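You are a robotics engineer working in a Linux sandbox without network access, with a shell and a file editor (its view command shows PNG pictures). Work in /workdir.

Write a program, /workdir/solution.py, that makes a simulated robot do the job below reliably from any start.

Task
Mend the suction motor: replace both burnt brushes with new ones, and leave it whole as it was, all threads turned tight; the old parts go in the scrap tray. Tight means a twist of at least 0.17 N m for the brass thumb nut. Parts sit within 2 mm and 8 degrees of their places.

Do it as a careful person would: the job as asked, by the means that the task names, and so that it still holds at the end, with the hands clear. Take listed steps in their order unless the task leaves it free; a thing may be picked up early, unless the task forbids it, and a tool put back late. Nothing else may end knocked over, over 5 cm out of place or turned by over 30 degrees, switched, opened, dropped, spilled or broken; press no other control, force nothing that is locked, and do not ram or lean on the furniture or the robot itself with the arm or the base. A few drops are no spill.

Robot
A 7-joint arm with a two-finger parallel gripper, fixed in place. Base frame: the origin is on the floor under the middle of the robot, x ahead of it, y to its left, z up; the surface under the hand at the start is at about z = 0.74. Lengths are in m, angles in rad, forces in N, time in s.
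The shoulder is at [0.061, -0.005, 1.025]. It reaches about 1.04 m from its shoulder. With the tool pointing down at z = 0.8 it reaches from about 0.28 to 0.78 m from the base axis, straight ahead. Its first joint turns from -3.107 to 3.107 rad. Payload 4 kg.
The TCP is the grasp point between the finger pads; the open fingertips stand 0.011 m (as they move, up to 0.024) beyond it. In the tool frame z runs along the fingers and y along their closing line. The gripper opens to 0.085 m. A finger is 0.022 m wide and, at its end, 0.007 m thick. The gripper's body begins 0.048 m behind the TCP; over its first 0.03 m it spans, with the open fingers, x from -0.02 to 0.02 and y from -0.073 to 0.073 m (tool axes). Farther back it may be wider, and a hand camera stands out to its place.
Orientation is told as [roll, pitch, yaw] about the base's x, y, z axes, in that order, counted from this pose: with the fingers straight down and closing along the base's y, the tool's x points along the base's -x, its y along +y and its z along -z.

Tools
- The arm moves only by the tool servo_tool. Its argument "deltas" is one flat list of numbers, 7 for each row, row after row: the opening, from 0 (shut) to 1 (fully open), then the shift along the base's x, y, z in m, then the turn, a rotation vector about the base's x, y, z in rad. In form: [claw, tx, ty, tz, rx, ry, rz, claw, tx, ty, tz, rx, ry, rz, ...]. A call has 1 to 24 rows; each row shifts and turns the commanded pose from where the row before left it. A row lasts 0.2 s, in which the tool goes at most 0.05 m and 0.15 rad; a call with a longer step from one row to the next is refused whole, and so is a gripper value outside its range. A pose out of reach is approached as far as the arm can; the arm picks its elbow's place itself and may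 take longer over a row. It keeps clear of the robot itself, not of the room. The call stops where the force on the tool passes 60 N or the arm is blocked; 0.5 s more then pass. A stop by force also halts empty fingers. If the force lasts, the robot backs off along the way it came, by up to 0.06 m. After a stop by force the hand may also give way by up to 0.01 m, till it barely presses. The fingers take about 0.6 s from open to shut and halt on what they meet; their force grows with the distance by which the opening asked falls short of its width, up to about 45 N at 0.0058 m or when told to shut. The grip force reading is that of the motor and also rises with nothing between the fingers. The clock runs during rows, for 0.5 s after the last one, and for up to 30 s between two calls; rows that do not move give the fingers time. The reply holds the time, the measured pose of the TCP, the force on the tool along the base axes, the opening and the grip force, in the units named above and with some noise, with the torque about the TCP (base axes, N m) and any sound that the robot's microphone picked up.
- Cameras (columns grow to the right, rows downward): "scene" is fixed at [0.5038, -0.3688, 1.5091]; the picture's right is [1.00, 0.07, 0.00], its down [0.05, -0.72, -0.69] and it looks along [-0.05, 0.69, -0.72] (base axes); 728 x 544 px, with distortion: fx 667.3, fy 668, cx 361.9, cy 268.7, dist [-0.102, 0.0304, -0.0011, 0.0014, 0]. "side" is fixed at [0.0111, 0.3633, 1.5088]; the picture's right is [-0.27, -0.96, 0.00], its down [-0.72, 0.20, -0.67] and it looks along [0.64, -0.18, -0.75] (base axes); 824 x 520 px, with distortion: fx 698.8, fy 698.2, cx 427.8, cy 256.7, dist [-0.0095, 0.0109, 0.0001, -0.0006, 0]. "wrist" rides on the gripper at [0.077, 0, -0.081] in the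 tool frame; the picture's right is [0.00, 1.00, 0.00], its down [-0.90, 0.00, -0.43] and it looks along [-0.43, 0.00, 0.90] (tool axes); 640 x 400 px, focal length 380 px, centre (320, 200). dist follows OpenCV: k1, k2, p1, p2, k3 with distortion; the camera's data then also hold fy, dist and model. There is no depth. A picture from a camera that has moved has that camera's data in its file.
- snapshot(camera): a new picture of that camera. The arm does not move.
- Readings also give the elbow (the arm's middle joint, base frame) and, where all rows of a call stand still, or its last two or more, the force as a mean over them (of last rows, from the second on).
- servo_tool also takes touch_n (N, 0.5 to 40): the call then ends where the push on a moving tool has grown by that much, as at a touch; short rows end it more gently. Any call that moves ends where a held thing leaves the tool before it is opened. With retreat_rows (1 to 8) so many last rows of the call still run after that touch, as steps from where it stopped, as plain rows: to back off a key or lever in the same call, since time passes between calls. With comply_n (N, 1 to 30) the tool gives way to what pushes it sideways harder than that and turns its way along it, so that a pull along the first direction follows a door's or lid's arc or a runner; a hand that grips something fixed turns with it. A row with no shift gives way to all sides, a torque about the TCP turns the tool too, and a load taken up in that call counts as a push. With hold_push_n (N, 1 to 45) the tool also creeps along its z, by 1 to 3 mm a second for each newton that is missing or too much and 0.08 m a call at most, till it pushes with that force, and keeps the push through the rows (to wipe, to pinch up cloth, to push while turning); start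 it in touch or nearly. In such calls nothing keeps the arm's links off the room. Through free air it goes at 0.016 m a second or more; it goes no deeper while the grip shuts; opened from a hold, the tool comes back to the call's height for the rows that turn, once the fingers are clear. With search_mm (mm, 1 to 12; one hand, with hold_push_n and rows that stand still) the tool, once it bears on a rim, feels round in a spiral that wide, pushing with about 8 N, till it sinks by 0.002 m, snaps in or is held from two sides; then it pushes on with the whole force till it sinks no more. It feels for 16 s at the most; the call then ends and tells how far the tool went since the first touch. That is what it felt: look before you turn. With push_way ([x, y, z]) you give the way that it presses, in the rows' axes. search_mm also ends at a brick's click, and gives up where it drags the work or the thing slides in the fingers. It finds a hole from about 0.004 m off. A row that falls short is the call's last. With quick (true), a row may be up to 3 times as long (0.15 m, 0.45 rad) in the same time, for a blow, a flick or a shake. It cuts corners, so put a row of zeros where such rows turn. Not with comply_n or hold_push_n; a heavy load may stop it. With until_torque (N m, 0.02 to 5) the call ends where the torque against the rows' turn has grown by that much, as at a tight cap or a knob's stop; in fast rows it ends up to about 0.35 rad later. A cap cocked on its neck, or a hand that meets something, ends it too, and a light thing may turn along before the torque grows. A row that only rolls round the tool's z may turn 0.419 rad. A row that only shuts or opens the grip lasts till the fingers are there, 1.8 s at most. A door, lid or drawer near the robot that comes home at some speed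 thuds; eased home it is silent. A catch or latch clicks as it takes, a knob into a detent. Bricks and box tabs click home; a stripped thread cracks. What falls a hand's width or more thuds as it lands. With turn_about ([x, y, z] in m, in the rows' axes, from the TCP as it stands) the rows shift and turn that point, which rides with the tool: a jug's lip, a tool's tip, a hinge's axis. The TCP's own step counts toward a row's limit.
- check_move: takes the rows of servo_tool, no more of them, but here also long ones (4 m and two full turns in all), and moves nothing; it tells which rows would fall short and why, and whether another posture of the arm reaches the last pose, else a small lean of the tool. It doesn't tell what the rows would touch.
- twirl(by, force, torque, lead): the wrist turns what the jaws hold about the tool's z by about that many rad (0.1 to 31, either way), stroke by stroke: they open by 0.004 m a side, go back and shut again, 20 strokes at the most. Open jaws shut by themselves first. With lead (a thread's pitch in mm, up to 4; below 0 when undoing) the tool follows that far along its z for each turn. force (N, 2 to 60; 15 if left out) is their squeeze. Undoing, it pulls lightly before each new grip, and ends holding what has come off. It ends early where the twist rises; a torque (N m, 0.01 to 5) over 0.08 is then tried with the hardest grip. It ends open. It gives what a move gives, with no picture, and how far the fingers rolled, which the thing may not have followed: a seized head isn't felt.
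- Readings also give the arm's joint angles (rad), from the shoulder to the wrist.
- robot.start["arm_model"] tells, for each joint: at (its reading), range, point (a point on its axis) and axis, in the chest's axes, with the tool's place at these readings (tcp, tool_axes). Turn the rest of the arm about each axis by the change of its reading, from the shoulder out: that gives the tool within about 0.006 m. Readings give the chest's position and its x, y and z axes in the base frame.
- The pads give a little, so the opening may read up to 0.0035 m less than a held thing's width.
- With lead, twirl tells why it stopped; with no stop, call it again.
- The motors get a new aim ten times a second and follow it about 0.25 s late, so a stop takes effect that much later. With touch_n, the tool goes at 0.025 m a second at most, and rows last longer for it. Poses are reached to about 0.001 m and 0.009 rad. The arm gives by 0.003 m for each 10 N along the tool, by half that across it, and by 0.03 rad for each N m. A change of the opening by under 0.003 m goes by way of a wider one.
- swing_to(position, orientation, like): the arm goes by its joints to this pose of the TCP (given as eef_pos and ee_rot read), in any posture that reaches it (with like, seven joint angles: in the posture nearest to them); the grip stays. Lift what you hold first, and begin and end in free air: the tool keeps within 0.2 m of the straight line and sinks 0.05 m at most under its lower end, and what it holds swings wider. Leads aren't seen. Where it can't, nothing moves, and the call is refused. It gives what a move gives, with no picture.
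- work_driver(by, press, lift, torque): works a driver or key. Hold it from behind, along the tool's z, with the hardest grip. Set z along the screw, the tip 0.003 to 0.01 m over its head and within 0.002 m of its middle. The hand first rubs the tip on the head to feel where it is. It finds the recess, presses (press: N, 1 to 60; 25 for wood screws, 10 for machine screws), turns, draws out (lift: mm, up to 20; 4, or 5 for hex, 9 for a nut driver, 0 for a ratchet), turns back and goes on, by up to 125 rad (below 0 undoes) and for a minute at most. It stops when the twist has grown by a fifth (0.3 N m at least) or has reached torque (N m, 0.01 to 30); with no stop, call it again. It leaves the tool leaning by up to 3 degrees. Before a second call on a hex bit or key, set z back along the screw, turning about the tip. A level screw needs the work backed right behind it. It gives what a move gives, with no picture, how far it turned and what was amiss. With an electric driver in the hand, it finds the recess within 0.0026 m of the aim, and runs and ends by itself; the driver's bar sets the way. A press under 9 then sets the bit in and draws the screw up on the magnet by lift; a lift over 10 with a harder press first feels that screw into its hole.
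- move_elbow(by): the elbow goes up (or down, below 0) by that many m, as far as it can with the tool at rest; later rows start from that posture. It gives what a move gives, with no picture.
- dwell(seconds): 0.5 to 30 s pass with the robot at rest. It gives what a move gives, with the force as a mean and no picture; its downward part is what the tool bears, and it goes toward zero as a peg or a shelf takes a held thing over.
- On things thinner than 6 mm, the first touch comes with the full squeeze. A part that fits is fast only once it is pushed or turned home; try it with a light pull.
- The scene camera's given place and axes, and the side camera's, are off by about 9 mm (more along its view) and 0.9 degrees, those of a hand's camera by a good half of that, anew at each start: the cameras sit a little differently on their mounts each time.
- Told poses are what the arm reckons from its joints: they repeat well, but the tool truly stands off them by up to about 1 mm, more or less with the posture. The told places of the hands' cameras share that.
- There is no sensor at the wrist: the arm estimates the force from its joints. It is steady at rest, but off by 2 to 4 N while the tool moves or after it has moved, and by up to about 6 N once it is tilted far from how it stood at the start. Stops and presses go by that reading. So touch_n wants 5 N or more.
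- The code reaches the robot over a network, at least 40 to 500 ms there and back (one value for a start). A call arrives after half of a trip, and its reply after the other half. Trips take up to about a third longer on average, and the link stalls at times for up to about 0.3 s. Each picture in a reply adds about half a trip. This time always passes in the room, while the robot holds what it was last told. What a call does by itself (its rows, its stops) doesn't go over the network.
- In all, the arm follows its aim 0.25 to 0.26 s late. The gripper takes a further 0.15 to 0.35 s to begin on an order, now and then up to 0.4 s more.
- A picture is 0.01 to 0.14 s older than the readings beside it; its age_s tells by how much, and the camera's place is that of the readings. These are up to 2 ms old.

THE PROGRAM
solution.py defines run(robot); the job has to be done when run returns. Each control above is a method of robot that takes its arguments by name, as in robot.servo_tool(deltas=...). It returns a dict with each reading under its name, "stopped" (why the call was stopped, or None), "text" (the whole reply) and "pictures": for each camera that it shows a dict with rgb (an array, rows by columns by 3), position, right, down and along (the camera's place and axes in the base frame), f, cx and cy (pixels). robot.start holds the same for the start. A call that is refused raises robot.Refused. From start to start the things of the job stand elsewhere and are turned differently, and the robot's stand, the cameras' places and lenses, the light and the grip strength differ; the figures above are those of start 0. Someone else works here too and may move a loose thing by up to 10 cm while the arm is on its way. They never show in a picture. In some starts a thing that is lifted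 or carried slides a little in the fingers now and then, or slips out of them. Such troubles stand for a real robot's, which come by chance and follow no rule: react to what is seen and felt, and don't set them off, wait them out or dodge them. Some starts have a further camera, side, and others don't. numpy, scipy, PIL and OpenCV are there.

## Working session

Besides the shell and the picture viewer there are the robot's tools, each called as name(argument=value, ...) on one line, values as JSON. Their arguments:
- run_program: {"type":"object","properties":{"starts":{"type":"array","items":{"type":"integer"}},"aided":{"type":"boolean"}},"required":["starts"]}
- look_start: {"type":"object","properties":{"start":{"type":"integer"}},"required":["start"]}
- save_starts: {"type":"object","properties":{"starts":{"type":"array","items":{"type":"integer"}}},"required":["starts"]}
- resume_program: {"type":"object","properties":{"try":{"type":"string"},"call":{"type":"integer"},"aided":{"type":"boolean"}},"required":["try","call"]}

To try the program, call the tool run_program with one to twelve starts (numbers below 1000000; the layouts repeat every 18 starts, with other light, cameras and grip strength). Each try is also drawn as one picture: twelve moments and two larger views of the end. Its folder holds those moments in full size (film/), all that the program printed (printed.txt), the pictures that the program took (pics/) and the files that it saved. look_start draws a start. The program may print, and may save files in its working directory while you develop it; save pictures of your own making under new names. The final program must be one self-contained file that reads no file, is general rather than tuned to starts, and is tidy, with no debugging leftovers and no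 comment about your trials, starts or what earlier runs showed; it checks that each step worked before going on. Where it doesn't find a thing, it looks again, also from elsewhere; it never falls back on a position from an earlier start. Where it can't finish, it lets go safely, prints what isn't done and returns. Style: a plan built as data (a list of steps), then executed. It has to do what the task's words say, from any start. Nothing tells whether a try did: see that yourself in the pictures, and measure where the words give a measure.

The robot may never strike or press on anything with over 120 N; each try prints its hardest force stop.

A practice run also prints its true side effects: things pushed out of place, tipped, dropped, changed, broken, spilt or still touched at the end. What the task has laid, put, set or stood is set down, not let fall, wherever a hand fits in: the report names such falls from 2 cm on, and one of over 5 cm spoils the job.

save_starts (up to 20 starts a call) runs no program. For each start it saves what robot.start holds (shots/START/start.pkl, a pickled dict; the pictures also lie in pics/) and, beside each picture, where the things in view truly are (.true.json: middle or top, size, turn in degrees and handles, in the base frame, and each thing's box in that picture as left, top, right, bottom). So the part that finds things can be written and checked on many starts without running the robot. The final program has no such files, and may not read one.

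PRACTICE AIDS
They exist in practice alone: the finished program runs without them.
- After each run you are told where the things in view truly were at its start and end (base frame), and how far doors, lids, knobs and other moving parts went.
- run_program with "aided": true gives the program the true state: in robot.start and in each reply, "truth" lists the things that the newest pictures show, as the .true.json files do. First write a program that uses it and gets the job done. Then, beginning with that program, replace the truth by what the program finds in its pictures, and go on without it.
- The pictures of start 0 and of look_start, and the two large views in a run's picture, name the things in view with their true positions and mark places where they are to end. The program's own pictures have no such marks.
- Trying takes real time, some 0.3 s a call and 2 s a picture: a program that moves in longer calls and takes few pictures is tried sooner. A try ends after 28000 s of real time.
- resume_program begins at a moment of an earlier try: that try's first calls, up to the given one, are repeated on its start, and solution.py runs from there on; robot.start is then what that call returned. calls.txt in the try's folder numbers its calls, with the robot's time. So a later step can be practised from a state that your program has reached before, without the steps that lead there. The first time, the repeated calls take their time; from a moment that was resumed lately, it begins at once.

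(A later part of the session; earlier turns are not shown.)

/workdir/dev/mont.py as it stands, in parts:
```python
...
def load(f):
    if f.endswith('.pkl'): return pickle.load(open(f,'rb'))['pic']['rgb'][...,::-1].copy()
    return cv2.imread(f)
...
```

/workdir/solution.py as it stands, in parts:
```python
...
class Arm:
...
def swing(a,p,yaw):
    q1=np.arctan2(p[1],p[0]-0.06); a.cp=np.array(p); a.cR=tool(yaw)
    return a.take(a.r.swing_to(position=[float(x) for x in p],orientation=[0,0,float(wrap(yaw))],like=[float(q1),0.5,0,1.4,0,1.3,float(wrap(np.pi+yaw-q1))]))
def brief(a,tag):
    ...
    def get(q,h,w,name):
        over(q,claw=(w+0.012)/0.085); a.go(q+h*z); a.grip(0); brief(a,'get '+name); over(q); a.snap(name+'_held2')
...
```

```bash
cd /workdir; mkdir -p src
cat > src/a_geometry.py <<'EOF'
"""Replace both brushes of the suction motor.

The job is the list PLAN at the end of this file. Parts are found by colour, measured by
fitting the edges of small solid models to the hand camera's pictures, and seated by touch.

The motor's frame has its origin on the bench under the shaft, x along the brushes and y along
the studs, toward the outlet pipe. A part's frame has its origin in the middle of its underside.
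"""
from dataclasses import dataclass
from functools import cached_property
from itertools import product

import cv2
import numpy as np
from scipy.spatial.transform import Rotation

# ------------------------------------------------------------------------------- geometry

BENCH_Z = 0.74
UP = np.array([0.0, 0.0, 1.0])
FINGERS_DOWN = np.diag([-1.0, 1.0, -1.0, 1.0])
inv = np.linalg.inv
norm = np.linalg.norm


class Trouble(Exception):
    """A step did not work out."""


class Dropped(Trouble):
    """The held part has left the fingers."""


def wrap(angle):
    return (angle + np.pi) % (2 * np.pi) - np.pi


def shift(x=0.0, y=0.0, z=0.0):
    pose = np.eye(4)
    pose[:3, 3] = x, y, z
    return pose


def turn(x=0.0, y=0.0, z=0.0):
    pose = np.eye(4)
    pose[:3, :3] = cv2.Rodrigues(np.array([x, y, z], float))[0]
    return pose


def level(position, yaw):
    return shift(*position) @ turn(z=yaw)


def turned_about(pose, point, rotvec):
    return shift(*point) @ turn(*rotvec) @ shift(*-point) @ pose


def nudged(pose, change):
    """The pose shifted and turned along its own axes by six numbers."""
    return pose @ shift(*change[:3]) @ turn(*change[3:])


def carry_points(pose, points):
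    return np.asarray(points) @ pose[:3, :3].T + pose[:3, 3]


def rotvec_of(pose):
    return Rotation.from_matrix(pose[:3, :3]).as_rotvec()


def lean_of(pose):
    """The turn about a level axis that takes the vertical to the pose's z axis."""
    axis = np.cross(UP, pose[:3, 2])
    if norm(axis) < 1e-9:
        return np.array([0.0 if pose[2, 2] > 0 else np.pi, 0.0, 0.0])
    return axis / norm(axis) * np.arctan2(norm(axis), pose[2, 2])


def yaw_of(pose):
    upright = turn(*-lean_of(pose)) @ pose
    return np.arctan2(upright[1, 0], upright[0, 0])


def grid(xs, ys, zs):
    return np.stack(np.meshgrid(xs, ys, zs, indexing="ij"), -1).reshape(-1, 3).astype(float)


def span(half, step):
    return np.arange(-round(half / step), round(half / step) + 1) * step


EOF
cat > src/d_arm.py <<'EOF'
# ------------------------------------------------------------------------------------ arm

FULL_OPENING = 0.085
TIP_DEPTH = 0.024
ROW_SHIFT, ROW_TURN, ROW_ROLL, MOST_ROWS = 0.045, 0.14, 0.41, 24


class Arm:
    """Moves the tool between absolute poses and keeps the latest readings."""

    def __init__(self, robot):
        self.robot = robot
        self.read(robot.start)
        model = robot.start["arm_model"]
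        joints = np.array(model["point"])
        self.shoulder = robot.start["chest position"] + np.array([*joints[0, :2], joints[1, 2]])
        self.reach = norm(joints[3] - joints[1]) + norm(joints[5] - joints[3]) - 0.004
        self.hand_length = norm(joints[5] - model["tcp"])
        self.opening = min(self.width, FULL_OPENING)
        self.aim, self.aim_weight = self.pose.copy(), 1

    def read(self, reply):
        self.reply = reply
        attitude = Rotation.from_euler("xyz", reply["ee_rot"]).as_rotvec()
        self.pose = shift(*reply["eef_pos"]) @ turn(*attitude) @ FINGERS_DOWN
        self.width = reply["grip_width"]
        self.force = np.array(reply.get("mean force", reply["wrist_force"]))
        return reply

    def heard(self, sound):
        return any(line.startswith("heard") and sound in line
                   for line in self.reply["text"].splitlines())

    def bearing(self, point):
        return np.arctan2(point[1] - self.shoulder[1], point[0] - self.shoulder[0])

    def wrist_angle(self, pose):
        """About what the last joint reads at this pose with the elbow up."""
        return wrap(yaw_of(pose @ FINGERS_DOWN) - self.bearing(pose[:3, 3]) - np.pi)

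    def pointing_down(self, point, wrist_angle):
        return level(point, self.bearing(point) + np.pi + wrist_angle) @ FINGERS_DOWN

    def stretch(self, pose):
        """How far the wrist would be beyond its reach."""
        return norm(pose[:3, 3] - self.hand_length * pose[:3, 2] - self.shoulder) - self.reach

    def within_reach(self, pose):
        """The pose, leaning about the fingertips as far as it takes to reach it."""
        tips = carry_points(pose, [0, 0, TIP_DEPTH])
        bearing = self.bearing(tips)
        axis = np.array([np.sin(bearing), -np.cos(bearing), 0.0])
        for _ in range(6):
            pose = turned_about(pose, tips, axis * max(self.stretch(pose), 0) / self.hand_length)
        return pose

    def unfold(self, pose):
        """Swings to the pose with the elbow up."""
        pose = self.within_reach(pose)
        like = [self.bearing(pose[:3, 3]), 0.5, 0.0, 1.3, 0.0, 1.3, self.wrist_angle(pose)]
        attitude = Rotation.from_matrix((pose @ FINGERS_DOWN)[:3, :3]).as_euler("xyz")
        self.read(self.robot.swing_to(position=pose[:3, 3].tolist(), orientation=attitude.tolist(),
                                      like=[float(q) for q in like]))
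        self.forget_aim()

    def forget_aim(self):
        self.aim, self.aim_weight = self.pose.copy(), 1

    def way_to(self, goal, step):
        """Poses on a straight line to the goal, turning the way that the last joint allows."""
        here, there = self.aim @ FINGERS_DOWN, self.within_reach(goal) @ FINGERS_DOWN
        joint = self.reply["joint angles"][6]
        yaw = (self.wrist_angle(goal) - joint - wrap(self.wrist_angle(self.aim) - joint)
               + wrap(self.bearing(there[:3, 3]) - self.bearing(here[:3, 3])))
        short = wrap(yaw_of(there) - yaw_of(here))
        yaw = short if abs(short) < 0.2 else yaw + wrap(short - yaw)
        lean = lean_of(there) - lean_of(here)
        way = there[:3, 3] - here[:3, 3]
        count = int(max(norm(way) / step, np.hypot(yaw, 1.2 * norm(lean)) / ROW_TURN)) + 1
        while True:
            poses = [self.within_reach(shift(*here[:3, 3] + s * way) @ turn(*lean_of(here) + s * lean)
                                       @ turn(z=yaw_of(here) + s * yaw) @ FINGERS_DOWN)
                     for s in np.arange(1, count + 1) / count]
            if all(norm(rotvec_of(b @ inv(a))) < ROW_TURN + 0.005
                   and norm(b[:3, 3] - a[:3, 3]) < ROW_SHIFT + 0.004
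                   for a, b in zip([self.aim] + poses, poses)):
                return poses
            count += 1

    def follow(self, poses, **options):
        """Runs through the poses, a row each. Returns why it stopped early, or None."""
        for first in range(0, len(poses), MOST_ROWS):
            rows = []
            for pose in poses[first:first + MOST_ROWS]:
                rows += [self.opening / FULL_OPENING, *pose[:3, 3] - self.aim[:3, 3],
                         *rotvec_of(pose @ inv(self.aim))]
                self.aim = pose
            stopped = self.read(self.robot.servo_tool(deltas=[float(x) for x in rows],
                                                      **options))["stopped"]
            if stopped or "out of reach" in self.reply["text"]:
                self.forget_aim()
                if stopped and "left the tool" in stopped:
                    raise Dropped("the part slipped out of the fingers")
                return stopped or "out of reach"
        return None

    def move(self, goal, step=ROW_SHIFT):
        """Goes through free air, and learns from where it ends what the motors aim at."""
        stopped = self.follow(self.way_to(goal, step))
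        if stopped:
            raise Trouble(f"the arm was stopped on its way: {stopped}")
        self.aim_weight = min(self.aim_weight + 1, 5)
        miss = inv(self.aim) @ self.pose
        self.aim = nudged(self.aim, np.r_[miss[:3, 3], rotvec_of(miss)] / self.aim_weight)

    def feel(self, goal, newtons):
        """Goes slowly toward the goal. Tells whether something resisted on the way."""
        return self.follow(self.way_to(goal, ROW_SHIFT), touch_n=newtons) is not None

    def roll(self, angle, advance=0.0, **options):
        """Turns about the tool's axis, clockwise from above, and advances along it."""
        count = int(abs(angle) / ROW_ROLL) + 1
        return self.follow([self.aim @ shift(z=advance * s) @ turn(z=angle * s)
                            for s in np.arange(1, count + 1) / count], **options)

    def set_fingers(self, opening):
        if abs(opening - self.opening) > 1e-4:
            self.opening = min(opening, FULL_OPENING)
            self.follow([self.aim])

    def twirl(self, **options):
        self.read(self.robot.twirl(**options))
        self.opening = self.width
        self.forget_aim()
        return self.reply["stopped"] or ""


EOF
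cat > src/c1_picture.py <<'EOF'
# ------------------------------------------------------------------------------- pictures

MAT_TINT = np.array([-0.47, -0.32])


class Picture:
    """A picture with its camera: pose has the axes right, down and along."""

    def __init__(self, data, tool=None, width=None):
        self.rgb = np.asarray(data["rgb"], np.float32)
        self.focal = np.array([data["f"], data.get("fy", data["f"])])
        self.centre = np.array([data["cx"], data["cy"]]) - 0.5
        self.distortion = data.get("dist")
        axes = np.column_stack([data["right"], data["down"], data["along"]])
        self.told = shift(*data["position"]) @ turn(*Rotation.from_matrix(axes).as_rotvec())
        self.pose, self.tool, self.width = self.told, tool, width

    def pixels(self, points, pose=None):
        """Where points of the base frame show. Those behind the camera land far outside."""
        local = carry_points(inv(self.pose if pose is None else pose), points)
        flat = np.clip(local[..., :2] / np.maximum(local[..., 2:], 1e-6), -2, 2)
        if self.distortion is not None:
            k1, k2, p1, p2, k3 = self.distortion
            x, y = flat[..., 0], flat[..., 1]
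            r2 = np.minimum(x * x + y * y, 1.0)
            gain = 1 + r2 * (k1 + r2 * (k2 + r2 * k3))
            flat = np.stack([x * gain + 2 * p1 * x * y + p2 * (r2 + 2 * x * x),
                             y * gain + 2 * p2 * x * y + p1 * (r2 + 2 * y * y)], -1)
        return flat * self.focal + self.centre

    def point_at(self, pixel, height):
        """The point at this height that a pixel of the hand camera shows."""
        ray = self.pose[:3, :3] @ np.r_[(pixel - self.centre) / self.focal, 1.0]
        return self.pose[:3, 3] + ray * (height - self.pose[2, 3]) / ray[2]

    def inside(self, pixels, margin=0):
        size = np.array(self.rgb.shape[1::-1])
        return np.all((pixels >= margin) & (pixels <= size - 1 - margin), -1)

    def shows(self, colour, points):
        """For each point, whether it is in the picture and has this colour there."""
        pixels = self.pixels(points)
        seen = self.inside(pixels)
        index = np.rint(pixels * seen[..., None]).astype(int)
        return self.colours[colour][index[..., 1], index[..., 0]] & seen

    @cached_property
    def colours(self):
        """A mask for each colour of the job. The bench's green mat sets the white balance."""
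        smooth = cv2.GaussianBlur(self.rgb, (0, 0), 0.8) + 6
        tint = np.log(smooth[..., [0, 2]] / smooth[..., 1:2])
        green = (tint[..., 0] < -0.25) & (tint[..., 1] < -0.12) & (smooth[..., 1] > 45)
        light = smooth.max(-1) / 140
        if green.mean() > 0.03:
            tint -= np.clip(np.median(tint[green], 0) - MAT_TINT, -0.2, 0.2)
            light *= 140 / np.median(smooth[green][:, 1])
        red, blue = tint[..., 0], tint[..., 1]
        masks = {
            "mat": (red < -0.2) & (blue < -0.1) & (blue > -0.6) & (light > 0.2),
            "wood": (red > 0.05) & (red < 0.5) & (blue < -0.17) & (blue > -0.75) & (light > 0.5),
            "brass": (red > -0.1) & (red < 0.65) & (red - blue > 0.5),
            "yellow": (red > -0.08) & (red < 0.45) & (blue < -0.6) & (light > 0.5),
            "blue": (blue > 0.12) & (blue - red > 0.55),
            "red": (red > 0.35) & (blue > -0.3),
            "pale": (abs(red) < 0.2) & (abs(blue) < 0.2) & (light > 0.5),
        }
        masks["dark"] = (light < 0.65) & (red > -0.2) & ~masks["blue"] & (blue > -0.6)
        return masks


def square(half_x, half_y, z, count=7):
    side = np.linspace(-1, 1, count)
    points = np.vstack([grid(side, [-1, 1], [0]), grid([-1, 1], side[1:-1], [0])])
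    return points * [half_x, half_y, 0] + [0, 0, z]


# Patterns for the big things: (weight, colour, points in the thing's frame).
MOTOR_PATTERN = [
    (2.0, "wood", square(0.069, 0.069, 0.009)),
    (1.0, "mat", square(0.088, 0.088, 0.0)),
    (-1.0, "wood", grid([-0.02, 0.02], [-0.02, 0.02], [0.02, 0.05])),
    (-1.0, "mat", grid([-0.02, 0.02], [-0.02, 0.02], [0.02, 0.06])),
    (0.5, "pale", grid([-0.012, 0.012], [-0.012, 0.012], [0.137])),
    (0.7, "yellow", grid([-0.005, 0.005], [-0.051, -0.041, 0.041, 0.051], [0.14])),
]
TRAY_PATTERN = [
    (1.0, "yellow", square(0.051, 0.046, 0.027)),
    (0.5, "yellow", square(0.03, 0.025, 0.02, 3)),
    (-1.0, "yellow", square(0.061, 0.056, 0.028)),
    (0.5, "mat", square(0.07, 0.065, 0.014)),
]
LEAFLET_SLOPE = 0.5
LEAFLET_PATTERN = [
    (1.0, "pale", np.vstack([grid(span(0.2, 0.02), [LEAFLET_SLOPE * z], [z]) for z in (0.003, 0.012)])),
    (1.0, "mat", grid(span(0.2, 0.02), [-0.012, -0.004], [0])),
    (0.5, "pale", np.vstack([grid([-0.205, 0.205], [LEAFLET_SLOPE * z], [z]) for z in (0.02, 0.05)])),
    (-0.5, "pale", np.vstack([grid([-0.22, 0.22], [LEAFLET_SLOPE * z], [z]) for z in (0.01, 0.03)])),
]


def match_pattern(pattern, pictures, places, yaws):
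    """The level pose at which the pictures agree best with the pattern, and how well, up to 1."""
    scores = np.zeros((len(yaws), len(places)))
    for (row, yaw), (weight, colour, points) in product(enumerate(yaws), pattern):
        spread = places[:, None] + carry_points(turn(z=yaw), points)
        scores[row] += weight * np.mean([p.shows(colour, spread).mean(1) for p in pictures], 0)
    row, column = np.unravel_index(scores.argmax(), scores.shape)
    return level(places[column], yaws[row]), scores.max() / sum(max(w, 0) for w, _, _ in pattern)


def match_near(pattern, pictures, pose, distance, angle, steps=8):
    places = pose[:3, 3] + grid(span(distance, distance / steps), span(distance, distance / steps), [0])
    return match_pattern(pattern, pictures, places, yaw_of(pose) + span(angle, angle / steps))


def spot_motor(pictures, shoulder):
    """Roughly where the motor stands, up to a half turn, or None."""
    places = grid(shoulder[0] + span(0.8, 0.016), shoulder[1] + span(0.8, 0.016), [BENCH_Z])
    places = places[abs(norm(places[:, :2] - shoulder[:2], axis=1) - 0.53) < 0.27]
    rim = places[:, None] + MOTOR_PATTERN[0][2]
    guesses = []
    for picture in pictures:
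        likely = places[picture.shows("wood", rim).mean(1) > 0.12]
        if len(likely):
            pose, _ = match_pattern(MOTOR_PATTERN, [picture], likely, np.arange(12) * np.pi / 12)
            guesses.append(match_near(MOTOR_PATTERN, [picture], pose, 0.016, 0.2, 5))
    pose, score = max(guesses, key=lambda guess: guess[1], default=(None, 0))
    return (pose if score > 0.5 else None), score, guesses


EOF
cat > dev/t_coarse.py <<'EOF'
import pickle, json, sys, time, glob
exec(open('src/a_geometry.py').read()+open('src/c1_picture.py').read())
def truth(s):
    T=[]
    for f in glob.glob(f'shots/{s}/pics/*.true.json'):
        for t in json.load(open(f))['things']:
            t.pop('box',None)
            if t not in T: T.append(t)
    return T
if __name__=='__main__':
  for s in sorted(int(x.split('/')[1]) for x in glob.glob('shots/*')):
    d=pickle.load(open(f'shots/{s}/start.pkl','rb')); T=truth(s)
    b=[t for t in T if t['name']=='end bracket'][0]; M=level([*b['centre'][:2],.74],np.radians(b['yaw']))
    P=[Picture(p) for p in d['pictures'].values()]
    t=time.time(); pose,sc,g=spot_motor(P,np.array([.06,0,1.025]))
    rel=lambda n:[(*np.round(carry_points(inv(M),t.get('centre',t.get('top')))[:2]*1000).astype(int).tolist(),int((t['yaw']-b['yaw']+180)%360-180)) for t in T if t['name']==n]
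    print(s,' '.join(f"{sc:.2f}/{norm(p[:2,3]-M[:2,3])*1000:.0f}/{np.degrees(wrap(2*(yaw_of(p)-yaw_of(M)))/2):.0f}" for p,sc in g),f'{time.time()-t:.1f}s',*((rel('blue carbon brush'),rel('motor leaflet')) if s<18 else ()))
EOF
python3 dev/t_coarse.py
```

```text
0 0.73/5/-2 0.77/2/0 0.72/7/0 0.2s [(-107, -48, 140), (-93, 19, -47)] []
1 0.72/22/0 0.72/8/0 0.69/14/-2 0.2s [(-141, 91, -101), (-100, 16, 51)] []
2 0.76/21/-5 0.76/6/-2 0.77/6/0 0.2s [(-182, 84, 134), (-146, -52, -158)] []
3 0.72/13/-4 0.53/9/88 0.72/10/-5 0.2s [(19, 105, -157), (-218, 64, 125)] []
4 0.75/22/2 0.63/4/0 0.74/24/-2 0.2s [(-117, 52, 12), (-92, -119, -66)] []
5 0.77/29/0 0.79/6/0 0.74/8/-2 0.2s [(-60, -132, -139), (-192, 63, -23)] []
6 0.76/28/2 0.68/13/0 0.70/12/-90 0.2s [(-67, -172, -58), (-98, -84, -60)] []
7 0.76/9/2 0.79/5/0 0.79/15/2 0.2s [(90, -152, 28), (-189, -114, 31)] []
8 0.74/34/-2 0.80/2/-5 0.80/7/2 0.3s [(-129, -25, 160), (16, -190, 102)] [(-28, 229, -1)]
9 0.69/30/85 0.50/7/-85 0.68/11/-4 0.2s [(-133, -7, 62), (95, -31, 72)] []
10 0.74/11/-5 0.73/16/-88 0.74/19/0 0.2s [(-239, -13, -55), (-139, 83, 1)] [(13, 227, 1)]
11 0.74/10/-2 0.69/15/-90 0.75/7/-2 0.2s [(-227, 66, 158), (27, -121, 171)] [(-28, 227, -2)]
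12 0.73/12/-2 0.45/9/88 0.77/9/-5 0.2s [(-149, 11, -69), (-211, -165, -143)] []
13 0.74/29/-2 0.46/12/-85 0.68/5/0 0.3s [(-192, -25, 161), (76, -107, -37)] []
14 0.61/12/2 0.50/8/-90 0.73/14/-2 0.2s [(-150, 49, 73), (-103, 1, -162)] []
15 0.75/12/0 0.75/4/0 0.78/6/-2 0.2s [(-120, 8, -13), (-183, -81, -89)] []
16 0.77/8/-5 0.79/2/2 0.77/2/0 0.3s [(-116, 109, -174), (-49, -95, -102)] []
17 0.80/8/0 0.79/5/0 0.74/9/0 0.2s [(141, -132, -76), (-30, 121, -4)] []
```

```bash
cd /workdir; cat > dev/e7.py <<'EOF'
import pickle
def run(robot):
    a=Arm(robot); shots=[]; log=[]
    def snap():
        o=a.read(robot.snapshot(camera='wrist')); shots.append(dict(pic=o['pictures']['wrist'],tool=a.pose,w=a.width,q=o['joint angles'])); return Picture(o['pictures']['wrist'],a.pose,a.width)
    def mv(g):
        a.move(g); g=a.within_reach(g); log.append(np.r_[(a.pose-g)[:3,3]*1000,rotvec_of(a.pose@inv(g))*1000])
    M,_,_=spot_motor([Picture(p) for p in robot.start['pictures'].values()],a.shoulder)
    a.unfold(a.pointing_down(M[:3,3]+0.31*UP,0)@shift(x=0.02))
    M,sc=match_pattern(MOTOR_PATTERN,[p:=snap()],M[:3,3]+grid(span(.05,.006),span(.05,.006),[0]),np.arange(24)*np.pi/24)
    M,sc=match_near(MOTOR_PATTERN,[p],M,.008,.12)
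    for half,hs in ((0,(0.3,0.2)),(np.pi,(0.2,0.3))):
        for h in hs:
            mv(M@turn(z=half)@shift(z=h)@FINGERS_DOWN@shift(x=0.04 if h>.25 else 0.005)); snap()
    pickle.dump(shots,open('survey.pkl','wb')); np.save('log.npy',log)
EOF
cat src/a_geometry.py src/c1_picture.py src/d_arm.py dev/e7.py > solution.py
```

```text
(no output)
```

run_program(starts=[2,3,4,6,11,14], aided=true)

```text
start 2: the program crashed; ended at 8 s after 2 calls; force stops 0; side effects: none; picture: runs/010_start2/film.png
truly, at the start (base frame, m): blue carbon brush middle [0.581, 0.022, 0.748], turned 44.0 degrees; blue carbon brush middle [0.445, -0.014, 0.748], turned 112.0 degrees; end bracket middle [0.497, -0.16, 0.86], turned -90.0 degrees; brass thumb nut middle [0.543, -0.16, 0.869], turned -90.0 degrees; brass thumb nut middle [0.451, -0.16, 0.869], turned -90.0 degrees; white cooling fan middle [0.497, -0.16, 0.883], turned -90.0 degrees; burnt brush middle [0.497, -0.193, 0.842], turned -90.0 degrees; burnt brush middle [0.497, -0.127, 0.842], turned 90.0 degrees; scrap top [0.552, -0.345, 0.744], turned -90.0 degrees; suction motor middle [0.507, -0.16, 0.818], turned -90.0 degrees
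truly, at the end (base frame, m): blue carbon brush middle [0.581, 0.022, 0.748], turned 44.0 degrees; blue carbon brush middle [0.445, -0.014, 0.748], turned 112.0 degrees; end bracket middle [0.497, -0.16, 0.86], turned -90.0 degrees; brass thumb nut middle [0.543, -0.16, 0.869], turned -90.0 degrees; brass thumb nut middle [0.451, -0.16, 0.869], turned -90.0 degrees; white cooling fan middle [0.497, -0.16, 0.883], turned -90.0 degrees; burnt brush middle [0.497, -0.193, 0.842], turned -90.0 degrees; burnt brush middle [0.497, -0.127, 0.842], turned 90.0 degrees; scrap top [0.552, -0.345, 0.744], turned -90.0 degrees; suction motor middle [0.507, -0.16, 0.818], turned -90.0 degrees; motor leaflet middle [0.741, -0.16, 0.873], turned -90.0 degrees; scrap tray middle [0.552, -0.345, 0.754], turned -90.0 degrees
Traceback (most recent call last):
  File "solution.py", line 368, in run
    M,sc=match_pattern(MOTOR_PATTERN,[p:=snap()],M[:3,3]+grid(span(.05,.006),span(.05,.006),[0]),np.arange(24)*np.pi/24)
                                         ~~~~^^
  File "solution.py", line 363, in snap
    o=a.read(robot.snapshot(camera='wrist')); shots.append(dict(pic=o['pictures']['wrist'],tool=a.pose,w=a.width,q=o['joint angles'])); return Picture(o['pictures']['wrist'],a.pose,a.width)
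  File "solution.py", line 245, in read
    attitude = Rotation.from_euler("xyz", reply["ee_rot"]).as_rotvec()
                                          ~~~~~^^^^^^^^^^
KeyError: 'ee_rot'

start 3: the program crashed; ended at 6 s after 2 calls; force stops 0; side effects: none; picture: runs/010_start3/film.png
truly, at the start (base frame, m): blue carbon brush middle [0.623, 0.441, 0.748], turned 158.0 degrees; blue carbon brush middle [0.426, 0.579, 0.748], turned 80.0 degrees; end bracket middle [0.535, 0.38, 0.86], turned -45.0 degrees; brass thumb nut middle [0.568, 0.412, 0.869], turned -45.0 degrees; brass thumb nut middle [0.503, 0.347, 0.869], turned -45.0 degrees; white cooling fan middle [0.535, 0.38, 0.883], turned -45.0 degrees; burnt brush middle [0.558, 0.357, 0.842], turned -45.0 degrees; burnt brush middle [0.512, 0.403, 0.842], turned 135.0 degrees; scrap top [0.705, 0.288, 0.744], turned -45.0 degrees
truly, at the end (base frame, m): blue carbon brush middle [0.623, 0.441, 0.748], turned 158.0 degrees; blue carbon brush middle [0.426, 0.579, 0.748], turned 80.0 degrees; end bracket middle [0.535, 0.38, 0.86], turned -45.0 degrees; brass thumb nut middle [0.568, 0.412, 0.869], turned -45.0 degrees; brass thumb nut middle [0.503, 0.347, 0.869], turned -45.0 degrees; white cooling fan middle [0.535, 0.38, 0.883], turned -45.0 degrees; burnt brush middle [0.558, 0.357, 0.842], turned -45.0 degrees; burnt brush middle [0.512, 0.403, 0.842], turned 135.0 degrees; scrap top [0.705, 0.288, 0.744], turned -45.0 degrees; suction motor middle [0.542, 0.387, 0.818], turned -45.0 degrees; motor leaflet middle [0.696, 0.557, 0.873], turned -45.0 degrees; scrap tray middle [0.705, 0.288, 0.754], turned -45.0 degrees
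Traceback (most recent call last):
  File "solution.py", line 368, in run
    M,sc=match_pattern(MOTOR_PATTERN,[p:=snap()],M[:3,3]+grid(span(.05,.006),span(.05,.006),[0]),np.arange(24)*np.pi/24)
                                         ~~~~^^
  File "solution.py", line 363, in snap
    o=a.read(robot.snapshot(camera='wrist')); shots.append(dict(pic=o['pictures']['wrist'],tool=a.pose,w=a.width,q=o['joint angles'])); return Picture(o['pictures']['wrist'],a.pose,a.width)
  File "solution.py", line 245, in read
    attitude = Rotation.from_euler("xyz", reply["ee_rot"]).as_rotvec()
                                          ~~~~~^^^^^^^^^^
KeyError: 'ee_rot'

start 4: the program crashed; ended at 7 s after 2 calls; force stops 0; side effects: none; picture: runs/010_start4/film.png
truly, at the start (base frame, m): blue carbon brush middle [0.093, 0.549, 0.748], turned 12.0 degrees; blue carbon brush middle [0.118, 0.378, 0.748], turned -66.0 degrees; end bracket middle [0.21, 0.497, 0.86], turned 0.0 degrees; brass thumb nut middle [0.21, 0.543, 0.869], turned 0.0 degrees; brass thumb nut middle [0.21, 0.451, 0.869], turned 0.0 degrees; white cooling fan middle [0.21, 0.497, 0.883], turned 0.0 degrees; burnt brush middle [0.243, 0.497, 0.842], turned 0.0 degrees; burnt brush middle [0.178, 0.497, 0.842], turned 180.0 degrees; scrap top [0.395, 0.552, 0.744], turned 0.0 degrees; suction motor middle [0.21, 0.506, 0.818], turned 0.0 degrees; valet caddy middle [-0.19, 0.492, 0.756], turned 0.0 degrees
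truly, at the end (base frame, m): blue carbon brush middle [0.093, 0.549, 0.748], turned 12.0 degrees; blue carbon brush middle [0.118, 0.378, 0.748], turned -66.0 degrees; end bracket middle [0.21, 0.497, 0.86], turned 0.0 degrees; brass thumb nut middle [0.21, 0.543, 0.869], turned 0.0 degrees; brass thumb nut middle [0.21, 0.451, 0.869], turned 0.0 degrees; white cooling fan middle [0.21, 0.497, 0.883], turned 0.0 degrees; burnt brush middle [0.243, 0.497, 0.842], turned 0.0 degrees; burnt brush middle [0.178, 0.497, 0.842], turned 180.0 degrees; scrap top [0.395, 0.552, 0.744], turned 0.0 degrees; suction motor middle [0.21, 0.506, 0.818], turned 0.0 degrees; motor leaflet middle [0.234, 0.729, 0.873], turned -2.0 degrees; scrap tray middle [0.395, 0.552, 0.754], turned 0.0 degrees
Traceback (most recent call last):
  File "solution.py", line 368, in run
    M,sc=match_pattern(MOTOR_PATTERN,[p:=snap()],M[:3,3]+grid(span(.05,.006),span(.05,.006),[0]),np.arange(24)*np.pi/24)
                                         ~~~~^^
  File "solution.py", line 363, in snap
    o=a.read(robot.snapshot(camera='wrist')); shots.append(dict(pic=o['pictures']['wrist'],tool=a.pose,w=a.width,q=o['joint angles'])); return Picture(o['pictures']['wrist'],a.pose,a.width)
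  File "solution.py", line 245, in read
    attitude = Rotation.from_euler("xyz", reply["ee_rot"]).as_rotvec()
                                          ~~~~~^^^^^^^^^^
KeyError: 'ee_rot'

start 6: the program crashed; ended at 8 s after 2 calls; force stops 0; side effects: none; picture: runs/010_start6/film.png
truly, at the start (base frame, m): blue carbon brush middle [0.402, 0.2, 0.748], turned -103.0 degrees; blue carbon brush middle [0.442, 0.284, 0.748], turned -105.0 degrees; end bracket middle [0.571, 0.274, 0.86], turned -45.0 degrees; brass thumb nut middle [0.603, 0.306, 0.869], turned -45.0 degrees; brass thumb nut middle [0.538, 0.241, 0.869], turned -45.0 degrees; white cooling fan middle [0.571, 0.274, 0.883], turned -45.0 degrees; burnt brush middle [0.594, 0.251, 0.842], turned -45.0 degrees; burnt brush middle [0.548, 0.297, 0.842], turned 135.0 degrees; scrap top [0.74, 0.182, 0.744], turned -45.0 degrees
truly, at the end (base frame, m): blue carbon brush middle [0.402, 0.2, 0.748], turned -103.0 degrees; blue carbon brush middle [0.442, 0.284, 0.748], turned -105.0 degrees; end bracket middle [0.571, 0.274, 0.86], turned -45.0 degrees; brass thumb nut middle [0.603, 0.306, 0.869], turned -45.0 degrees; brass thumb nut middle [0.538, 0.241, 0.869], turned -45.0 degrees; white cooling fan middle [0.571, 0.274, 0.883], turned -45.0 degrees; burnt brush middle [0.594, 0.251, 0.842], turned -45.0 degrees; burnt brush middle [0.548, 0.297, 0.842], turned 135.0 degrees; scrap top [0.74, 0.182, 0.744], turned -45.0 degrees; suction motor middle [0.577, 0.28, 0.818], turned -45.0 degrees; motor leaflet middle [0.72, 0.45, 0.873], turned -44.0 degrees; scrap tray middle [0.74, 0.182, 0.754], turned -45.0 degrees
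Traceback (most recent call last):
  File "solution.py", line 368, in run
    M,sc=match_pattern(MOTOR_PATTERN,[p:=snap()],M[:3,3]+grid(span(.05,.006),span(.05,.006),[0]),np.arange(24)*np.pi/24)
                                         ~~~~^^
  File "solution.py", line 363, in snap
    o=a.read(robot.snapshot(camera='wrist')); shots.append(dict(pic=o['pictures']['wrist'],tool=a.pose,w=a.width,q=o['joint angles'])); return Picture(o['pictures']['wrist'],a.pose,a.width)
  File "solution.py", line 245, in read
    attitude = Rotation.from_euler("xyz", reply["ee_rot"]).as_rotvec()
                                          ~~~~~^^^^^^^^^^
KeyError: 'ee_rot'

start 11: the program crashed; ended at 9 s after 2 calls; force stops 0; side effects: none; picture: runs/010_start11/film.png
truly, at the start (base frame, m): blue carbon brush middle [0.563, 0.117, 0.748], turned 68.0 degrees; blue carbon brush middle [0.376, -0.137, 0.748], turned 81.0 degrees; end bracket middle [0.497, -0.11, 0.86], turned -90.0 degrees; brass thumb nut middle [0.543, -0.11, 0.869], turned -90.0 degrees; brass thumb nut middle [0.451, -0.11, 0.869], turned -90.0 degrees; white cooling fan middle [0.497, -0.11, 0.883], turned -90.0 degrees; burnt brush middle [0.497, -0.143, 0.842], turned -90.0 degrees; burnt brush middle [0.497, -0.078, 0.842], turned 90.0 degrees; scrap top [0.552, -0.295, 0.744], turned -90.0 degrees; suction motor middle [0.506, -0.11, 0.818], turned -90.0 degrees; motor leaflet middle [0.724, -0.082, 0.873], turned -92.0 degrees; valet caddy middle [0.492, 0.29, 0.756], turned -90.0 degrees
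truly, at the end (base frame, m): blue carbon brush middle [0.563, 0.117, 0.748], turned 68.0 degrees; blue carbon brush middle [0.376, -0.137, 0.748], turned 81.0 degrees; end bracket middle [0.497, -0.11, 0.86], turned -90.0 degrees; brass thumb nut middle [0.543, -0.11, 0.869], turned -90.0 degrees; brass thumb nut middle [0.451, -0.11, 0.869], turned -90.0 degrees; white cooling fan middle [0.497, -0.11, 0.883], turned -90.0 degrees; burnt brush middle [0.497, -0.143, 0.842], turned -90.0 degrees; burnt brush middle [0.497, -0.078, 0.842], turned 90.0 degrees; scrap top [0.552, -0.295, 0.744], turned -90.0 degrees; suction motor middle [0.506, -0.11, 0.818], turned -90.0 degrees; motor leaflet middle [0.724, -0.082, 0.873], turned -92.0 degrees; scrap tray middle [0.552, -0.295, 0.754], turned -90.0 degrees
Traceback (most recent call last):
  File "solution.py", line 368, in run
    M,sc=match_pattern(MOTOR_PATTERN,[p:=snap()],M[:3,3]+grid(span(.05,.006),span(.05,.006),[0]),np.arange(24)*np.pi/24)
                                         ~~~~^^
  File "solution.py", line 363, in snap
    o=a.read(robot.snapshot(camera='wrist')); shots.append(dict(pic=o['pictures']['wrist'],tool=a.pose,w=a.width,q=o['joint angles'])); return Picture(o['pictures']['wrist'],a.pose,a.width)
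  File "solution.py", line 245, in read
    attitude = Rotation.from_euler("xyz", reply["ee_rot"]).as_rotvec()
                                          ~~~~~^^^^^^^^^^
KeyError: 'ee_rot'

start 14: the program crashed; ended at 7 s after 2 calls; force stops 0; side effects: none; picture: runs/010_start14/film.png
truly, at the start (base frame, m): blue carbon brush middle [0.57, 0.485, 0.748], turned 28.0 degrees; blue carbon brush middle [0.569, 0.417, 0.748], turned 153.0 degrees; end bracket middle [0.641, 0.344, 0.86], turned -45.0 degrees; brass thumb nut middle [0.674, 0.377, 0.869], turned -45.0 degrees; brass thumb nut middle [0.609, 0.312, 0.869], turned -45.0 degrees; white cooling fan middle [0.641, 0.344, 0.883], turned -45.0 degrees; burnt brush middle [0.664, 0.321, 0.842], turned -45.0 degrees; burnt brush middle [0.618, 0.368, 0.842], turned 135.0 degrees; scrap top [0.718, 0.241, 0.744], turned -134.0 degrees
truly, at the end (base frame, m): blue carbon brush middle [0.57, 0.485, 0.748], turned 28.0 degrees; blue carbon brush middle [0.569, 0.417, 0.748], turned 153.0 degrees; end bracket middle [0.641, 0.344, 0.86], turned -45.0 degrees; brass thumb nut middle [0.674, 0.377, 0.869], turned -45.0 degrees; brass thumb nut middle [0.609, 0.312, 0.869], turned -45.0 degrees; white cooling fan middle [0.641, 0.344, 0.883], turned -45.0 degrees; burnt brush middle [0.664, 0.321, 0.842], turned -45.0 degrees; burnt brush middle [0.618, 0.368, 0.842], turned 135.0 degrees; scrap top [0.718, 0.241, 0.744], turned -134.0 degrees; suction motor middle [0.648, 0.351, 0.818], turned -45.0 degrees; scrap tray middle [0.718, 0.241, 0.754], turned -134.0 degrees; motor leaflet middle [0.814, 0.517, 0.873], turned -45.0 degrees
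Traceback (most recent call last):
  File "solution.py", line 368, in run
    M,sc=match_pattern(MOTOR_PATTERN,[p:=snap()],M[:3,3]+grid(span(.05,.006),span(.05,.006),[0]),np.arange(24)*np.pi/24)
                                         ~~~~^^
  File "solution.py", line 363, in snap
    o=a.read(robot.snapshot(camera='wrist')); shots.append(dict(pic=o['pictures']['wrist'],tool=a.pose,w=a.width,q=o['joint angles'])); return Picture(o['pictures']['wrist'],a.pose,a.width)
  File "solution.py", line 245, in read
    attitude = Rotation.from_euler("xyz", reply["ee_rot"]).as_rotvec()
                                          ~~~~~^^^^^^^^^^
KeyError: 'ee_rot'
```

```bash
cd /workdir; python3 -c "
import numpy as np,glob
L=np.vstack([np.load(f) for f in sorted(glob.glob('runs/*/log.npy'))]); print(L.std(0).round(2),abs(L).max(0).round(2))"
```

```text
Traceback (most recent call last):
  File "<string>", line 3, in <module>
    L=np.vstack([np.load(f) for f in sorted(glob.glob('runs/*/log.npy'))]); print(L.std(0).round(2),abs(L).max(0).round(2))
    return _nx.concatenate(arrs, 0, dtype=dtype, casting=casting)
           ~~~~~~~~~~~~~~~^^^^^^^^^^^^^^^^^^^^^^^^^^^^^^^^^^^^^^^
ValueError: need at least one array to concatenate
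```

```bash
cd /workdir; sed -i "s/o=a.read(robot.snapshot(camera='wrist'))/o=robot.snapshot(camera='wrist')/" dev/e7.py; cat src/a_geometry.py src/c1_picture.py src/d_arm.py dev/e7.py > solution.py; rm -rf runs/010_*
```

```text
(no output)
```

run_program(starts=[14], aided=true)

```text
start 14: the program crashed; ended at 7 s after 2 calls; force stops 0; side effects: none; picture: runs/011_start14/film.png
truly, at the start (base frame, m): blue carbon brush middle [0.57, 0.485, 0.748], turned 28.0 degrees; blue carbon brush middle [0.569, 0.417, 0.748], turned 153.0 degrees; end bracket middle [0.641, 0.344, 0.86], turned -45.0 degrees; brass thumb nut middle [0.674, 0.377, 0.869], turned -45.0 degrees; brass thumb nut middle [0.609, 0.312, 0.869], turned -45.0 degrees; white cooling fan middle [0.641, 0.344, 0.883], turned -45.0 degrees; burnt brush middle [0.664, 0.321, 0.842], turned -45.0 degrees; burnt brush middle [0.618, 0.368, 0.842], turned 135.0 degrees; scrap top [0.718, 0.241, 0.744], turned -134.0 degrees
truly, at the end (base frame, m): blue carbon brush middle [0.57, 0.485, 0.748], turned 28.0 degrees; blue carbon brush middle [0.569, 0.417, 0.748], turned 153.0 degrees; end bracket middle [0.641, 0.344, 0.86], turned -45.0 degrees; brass thumb nut middle [0.674, 0.377, 0.869], turned -45.0 degrees; brass thumb nut middle [0.609, 0.312, 0.869], turned -45.0 degrees; white cooling fan middle [0.641, 0.344, 0.883], turned -45.0 degrees; burnt brush middle [0.664, 0.321, 0.842], turned -45.0 degrees; burnt brush middle [0.618, 0.368, 0.842], turned 135.0 degrees; scrap top [0.718, 0.241, 0.744], turned -134.0 degrees; suction motor middle [0.648, 0.351, 0.818], turned -45.0 degrees; scrap tray middle [0.718, 0.241, 0.754], turned -134.0 degrees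; motor leaflet middle [0.814, 0.517, 0.873], turned -45.0 degrees
Traceback (most recent call last):
  File "solution.py", line 368, in run
    M,sc=match_pattern(MOTOR_PATTERN,[p:=snap()],M[:3,3]+grid(span(.05,.006),span(.05,.006),[0]),np.arange(24)*np.pi/24)
                                         ~~~~^^
  File "solution.py", line 363, in snap
    o=robot.snapshot(camera='wrist'); shots.append(dict(pic=o['pictures']['wrist'],tool=a.pose,w=a.width,q=o['joint angles'])); return Picture(o['pictures']['wrist'],a.pose,a.width)
                                                                                                           ~^^^^^^^^^^^^^^^^
KeyError: 'joint angles'
```

```bash
cd /workdir; sed -i "s/q=o\['joint angles'\]/q=a.reply['joint angles']/" dev/e7.py; cat src/a_geometry.py src/c1_picture.py src/d_arm.py dev/e7.py > solution.py; rm -rf runs/011_*
cat > dev/mock0.py <<'EOF'
import pickle, os
exec(open('solution.py').read())
class R:
    def __init__(s): s.start=pickle.load(open('shots/14/start.pkl','rb')); s.T=Arm(s).pose
    def rep(s): return dict(s.start,eef_pos=s.T[:3,3],ee_rot=Rotation.from_matrix((s.T@FINGERS_DOWN)[:3,:3]).as_euler('xyz'),**{'joint angles':[0]*6+[Arm(s).wrist_angle(s.T)]})
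    def swing_to(s,position,orientation,like): s.T=shift(*position)@turn(*Rotation.from_euler('xyz',orientation).as_rotvec())@FINGERS_DOWN; return s.rep()
    def snapshot(s,camera): return dict(pictures={'wrist':s.start['pictures']['side']})
    def servo_tool(s,deltas):
        for r in np.reshape(deltas,(-1,7)):
            assert norm(r[1:4])<.05 and norm(r[4:])<.15
            s.T=shift(*r[1:4])@turned_about(s.T,s.T[:3,3],r[4:])
        print(len(deltas)//7,s.T[:3,3],s.rep()['ee_rot'],s.rep()['joint angles'][6]); return s.rep()
r=R(); os.chdir('/tmp'); run(r)
EOF
python3 dev/mock0.py
```

```text
10 [0.6654933  0.29732682 1.03995422] [-0.05904262  0.01817411  2.3256578 ] -1.271992341775651
3 [0.64282789 0.32346001 0.94      ] [0.         0.         2.32619449] -1.322190777354652
23 [0.63597211 0.33073999 0.94      ] [ 0.          0.         -0.81539816] 1.80480913508422
3 [0.61186716 0.35614913 1.03999964] [ 0.00535014 -0.00098555 -0.8154008 ] 1.7529650726317012
```

run_program(starts=[0,2,3,4,11,14], aided=true)

```text
start 0: the program ran to its end; ended at 20 s after 10 calls; force stops 0; side effects: none; picture: runs/012_start0/film.png
truly, at the start (base frame, m): blue carbon brush middle [0.425, 0.28, 0.748], turned 95.0 degrees; blue carbon brush middle [0.483, 0.317, 0.748], turned -92.0 degrees; end bracket middle [0.535, 0.238, 0.86], turned -45.0 degrees; brass thumb nut middle [0.568, 0.271, 0.869], turned -45.0 degrees; brass thumb nut middle [0.503, 0.206, 0.869], turned -45.0 degrees; white cooling fan middle [0.535, 0.238, 0.883], turned -45.0 degrees; burnt brush middle [0.558, 0.215, 0.842], turned -45.0 degrees; burnt brush middle [0.512, 0.261, 0.842], turned 135.0 degrees; scrap top [0.705, 0.147, 0.744], turned -45.0 degrees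; suction motor middle [0.542, 0.245, 0.818], turned -45.0 degrees
truly, at the end (base frame, m): blue carbon brush middle [0.425, 0.28, 0.748], turned 95.0 degrees; blue carbon brush middle [0.483, 0.317, 0.748], turned -92.0 degrees; end bracket middle [0.535, 0.238, 0.86], turned -45.0 degrees; brass thumb nut middle [0.568, 0.271, 0.869], turned -45.0 degrees; brass thumb nut middle [0.503, 0.206, 0.869], turned -45.0 degrees; white cooling fan middle [0.535, 0.238, 0.883], turned -45.0 degrees; burnt brush middle [0.558, 0.215, 0.842], turned -45.0 degrees; burnt brush middle [0.512, 0.261, 0.842], turned 135.0 degrees; scrap top [0.705, 0.147, 0.744], turned -45.0 degrees; suction motor middle [0.542, 0.245, 0.818], turned -45.0 degrees; motor leaflet middle [0.686, 0.429, 0.873], turned -45.0 degrees; scrap tray middle [0.705, 0.147, 0.754], turned -45.0 degrees

start 2: the program ran to its end; ended at 19 s after 10 calls; force stops 0; side effects: none; picture: runs/012_start2/film.png
truly, at the start (base frame, m): blue carbon brush middle [0.581, 0.022, 0.748], turned 44.0 degrees; blue carbon brush middle [0.445, -0.014, 0.748], turned 112.0 degrees; end bracket middle [0.497, -0.16, 0.86], turned -90.0 degrees; brass thumb nut middle [0.543, -0.16, 0.869], turned -90.0 degrees; brass thumb nut middle [0.451, -0.16, 0.869], turned -90.0 degrees; white cooling fan middle [0.497, -0.16, 0.883], turned -90.0 degrees; burnt brush middle [0.497, -0.193, 0.842], turned -90.0 degrees; burnt brush middle [0.497, -0.127, 0.842], turned 90.0 degrees; scrap top [0.552, -0.345, 0.744], turned -90.0 degrees; suction motor middle [0.507, -0.16, 0.818], turned -90.0 degrees
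truly, at the end (base frame, m): blue carbon brush middle [0.581, 0.022, 0.748], turned 44.0 degrees; blue carbon brush middle [0.445, -0.014, 0.748], turned 112.0 degrees; end bracket middle [0.497, -0.16, 0.86], turned -90.0 degrees; brass thumb nut middle [0.543, -0.16, 0.869], turned -90.0 degrees; brass thumb nut middle [0.451, -0.16, 0.869], turned -90.0 degrees; white cooling fan middle [0.497, -0.16, 0.883], turned -90.0 degrees; burnt brush middle [0.497, -0.193, 0.842], turned -90.0 degrees; burnt brush middle [0.497, -0.127, 0.842], turned 90.0 degrees; scrap top [0.552, -0.345, 0.744], turned -90.0 degrees; suction motor middle [0.507, -0.16, 0.818], turned -90.0 degrees; motor leaflet middle [0.741, -0.16, 0.873], turned -90.0 degrees; scrap tray middle [0.552, -0.345, 0.754], turned -90.0 degrees

start 3: the program ran to its end; ended at 17 s after 10 calls; force stops 0; side effects: none; picture: runs/012_start3/film.png
truly, at the start (base frame, m): blue carbon brush middle [0.623, 0.441, 0.748], turned 158.0 degrees; blue carbon brush middle [0.426, 0.579, 0.748], turned 80.0 degrees; end bracket middle [0.535, 0.38, 0.86], turned -45.0 degrees; brass thumb nut middle [0.568, 0.412, 0.869], turned -45.0 degrees; brass thumb nut middle [0.503, 0.347, 0.869], turned -45.0 degrees; white cooling fan middle [0.535, 0.38, 0.883], turned -45.0 degrees; burnt brush middle [0.558, 0.357, 0.842], turned -45.0 degrees; burnt brush middle [0.512, 0.403, 0.842], turned 135.0 degrees; scrap top [0.705, 0.288, 0.744], turned -45.0 degrees
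truly, at the end (base frame, m): blue carbon brush middle [0.623, 0.441, 0.748], turned 158.0 degrees; blue carbon brush middle [0.426, 0.579, 0.748], turned 80.0 degrees; end bracket middle [0.535, 0.38, 0.86], turned -45.0 degrees; brass thumb nut middle [0.568, 0.412, 0.869], turned -45.0 degrees; brass thumb nut middle [0.503, 0.347, 0.869], turned -45.0 degrees; white cooling fan middle [0.535, 0.38, 0.883], turned -45.0 degrees; burnt brush middle [0.558, 0.357, 0.842], turned -45.0 degrees; burnt brush middle [0.512, 0.403, 0.842], turned 135.0 degrees; scrap top [0.705, 0.288, 0.744], turned -45.0 degrees; suction motor middle [0.542, 0.387, 0.818], turned -45.0 degrees; motor leaflet middle [0.696, 0.557, 0.873], turned -45.0 degrees; scrap tray middle [0.705, 0.288, 0.754], turned -45.0 degrees

start 4: the program ran to its end; ended at 20 s after 10 calls; force stops 0; side effects: none; picture: runs/012_start4/film.png
truly, at the start (base frame, m): blue carbon brush middle [0.093, 0.549, 0.748], turned 12.0 degrees; blue carbon brush middle [0.118, 0.378, 0.748], turned -66.0 degrees; end bracket middle [0.21, 0.497, 0.86], turned 0.0 degrees; brass thumb nut middle [0.21, 0.543, 0.869], turned 0.0 degrees; brass thumb nut middle [0.21, 0.451, 0.869], turned 0.0 degrees; white cooling fan middle [0.21, 0.497, 0.883], turned 0.0 degrees; burnt brush middle [0.243, 0.497, 0.842], turned 0.0 degrees; burnt brush middle [0.178, 0.497, 0.842], turned 180.0 degrees; scrap top [0.395, 0.552, 0.744], turned 0.0 degrees; suction motor middle [0.21, 0.506, 0.818], turned 0.0 degrees; valet caddy middle [-0.19, 0.492, 0.756], turned 0.0 degrees
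truly, at the end (base frame, m): blue carbon brush middle [0.093, 0.549, 0.748], turned 12.0 degrees; blue carbon brush middle [0.118, 0.378, 0.748], turned -66.0 degrees; end bracket middle [0.21, 0.497, 0.86], turned 0.0 degrees; brass thumb nut middle [0.21, 0.543, 0.869], turned 0.0 degrees; brass thumb nut middle [0.21, 0.451, 0.869], turned 0.0 degrees; white cooling fan middle [0.21, 0.497, 0.883], turned 0.0 degrees; burnt brush middle [0.243, 0.497, 0.842], turned 0.0 degrees; burnt brush middle [0.178, 0.497, 0.842], turned 180.0 degrees; scrap top [0.395, 0.552, 0.744], turned 0.0 degrees; suction motor middle [0.21, 0.506, 0.818], turned 0.0 degrees; motor leaflet middle [0.234, 0.729, 0.873], turned -2.0 degrees; scrap tray middle [0.395, 0.552, 0.754], turned 0.0 degrees

start 11: the program ran to its end; ended at 20 s after 10 calls; force stops 0; side effects: none; picture: runs/012_start11/film.png
truly, at the start (base frame, m): blue carbon brush middle [0.563, 0.117, 0.748], turned 68.0 degrees; blue carbon brush middle [0.376, -0.137, 0.748], turned 81.0 degrees; end bracket middle [0.497, -0.11, 0.86], turned -90.0 degrees; brass thumb nut middle [0.543, -0.11, 0.869], turned -90.0 degrees; brass thumb nut middle [0.451, -0.11, 0.869], turned -90.0 degrees; white cooling fan middle [0.497, -0.11, 0.883], turned -90.0 degrees; burnt brush middle [0.497, -0.143, 0.842], turned -90.0 degrees; burnt brush middle [0.497, -0.078, 0.842], turned 90.0 degrees; scrap top [0.552, -0.295, 0.744], turned -90.0 degrees; suction motor middle [0.506, -0.11, 0.818], turned -90.0 degrees; motor leaflet middle [0.724, -0.082, 0.873], turned -92.0 degrees; valet caddy middle [0.492, 0.29, 0.756], turned -90.0 degrees
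truly, at the end (base frame, m): blue carbon brush middle [0.563, 0.117, 0.748], turned 68.0 degrees; blue carbon brush middle [0.376, -0.137, 0.748], turned 81.0 degrees; end bracket middle [0.497, -0.11, 0.86], turned -90.0 degrees; brass thumb nut middle [0.543, -0.11, 0.869], turned -90.0 degrees; brass thumb nut middle [0.451, -0.11, 0.869], turned -90.0 degrees; white cooling fan middle [0.497, -0.11, 0.883], turned -90.0 degrees; burnt brush middle [0.497, -0.143, 0.842], turned -90.0 degrees; burnt brush middle [0.497, -0.078, 0.842], turned 90.0 degrees; scrap top [0.552, -0.295, 0.744], turned -90.0 degrees; suction motor middle [0.506, -0.11, 0.818], turned -90.0 degrees; motor leaflet middle [0.724, -0.082, 0.873], turned -92.0 degrees; scrap tray middle [0.552, -0.295, 0.754], turned -90.0 degrees

start 14: the program ran to its end; ended at 19 s after 10 calls; force stops 0; side effects: none; picture: runs/012_start14/film.png
truly, at the start (base frame, m): blue carbon brush middle [0.57, 0.485, 0.748], turned 28.0 degrees; blue carbon brush middle [0.569, 0.417, 0.748], turned 153.0 degrees; end bracket middle [0.641, 0.344, 0.86], turned -45.0 degrees; brass thumb nut middle [0.674, 0.377, 0.869], turned -45.0 degrees; brass thumb nut middle [0.609, 0.312, 0.869], turned -45.0 degrees; white cooling fan middle [0.641, 0.344, 0.883], turned -45.0 degrees; burnt brush middle [0.664, 0.321, 0.842], turned -45.0 degrees; burnt brush middle [0.618, 0.368, 0.842], turned 135.0 degrees; scrap top [0.718, 0.241, 0.744], turned -134.0 degrees
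truly, at the end (base frame, m): blue carbon brush middle [0.57, 0.485, 0.748], turned 28.0 degrees; blue carbon brush middle [0.569, 0.417, 0.748], turned 153.0 degrees; end bracket middle [0.641, 0.344, 0.86], turned -45.0 degrees; brass thumb nut middle [0.674, 0.377, 0.869], turned -45.0 degrees; brass thumb nut middle [0.609, 0.312, 0.869], turned -45.0 degrees; white cooling fan middle [0.641, 0.344, 0.883], turned -45.0 degrees; burnt brush middle [0.664, 0.321, 0.842], turned -45.0 degrees; burnt brush middle [0.618, 0.368, 0.842], turned 135.0 degrees; scrap top [0.718, 0.241, 0.744], turned -134.0 degrees; suction motor middle [0.648, 0.351, 0.818], turned -45.0 degrees; motor leaflet middle [0.814, 0.517, 0.873], turned -45.0 degrees; scrap tray middle [0.718, 0.241, 0.754], turned -134.0 degrees
```

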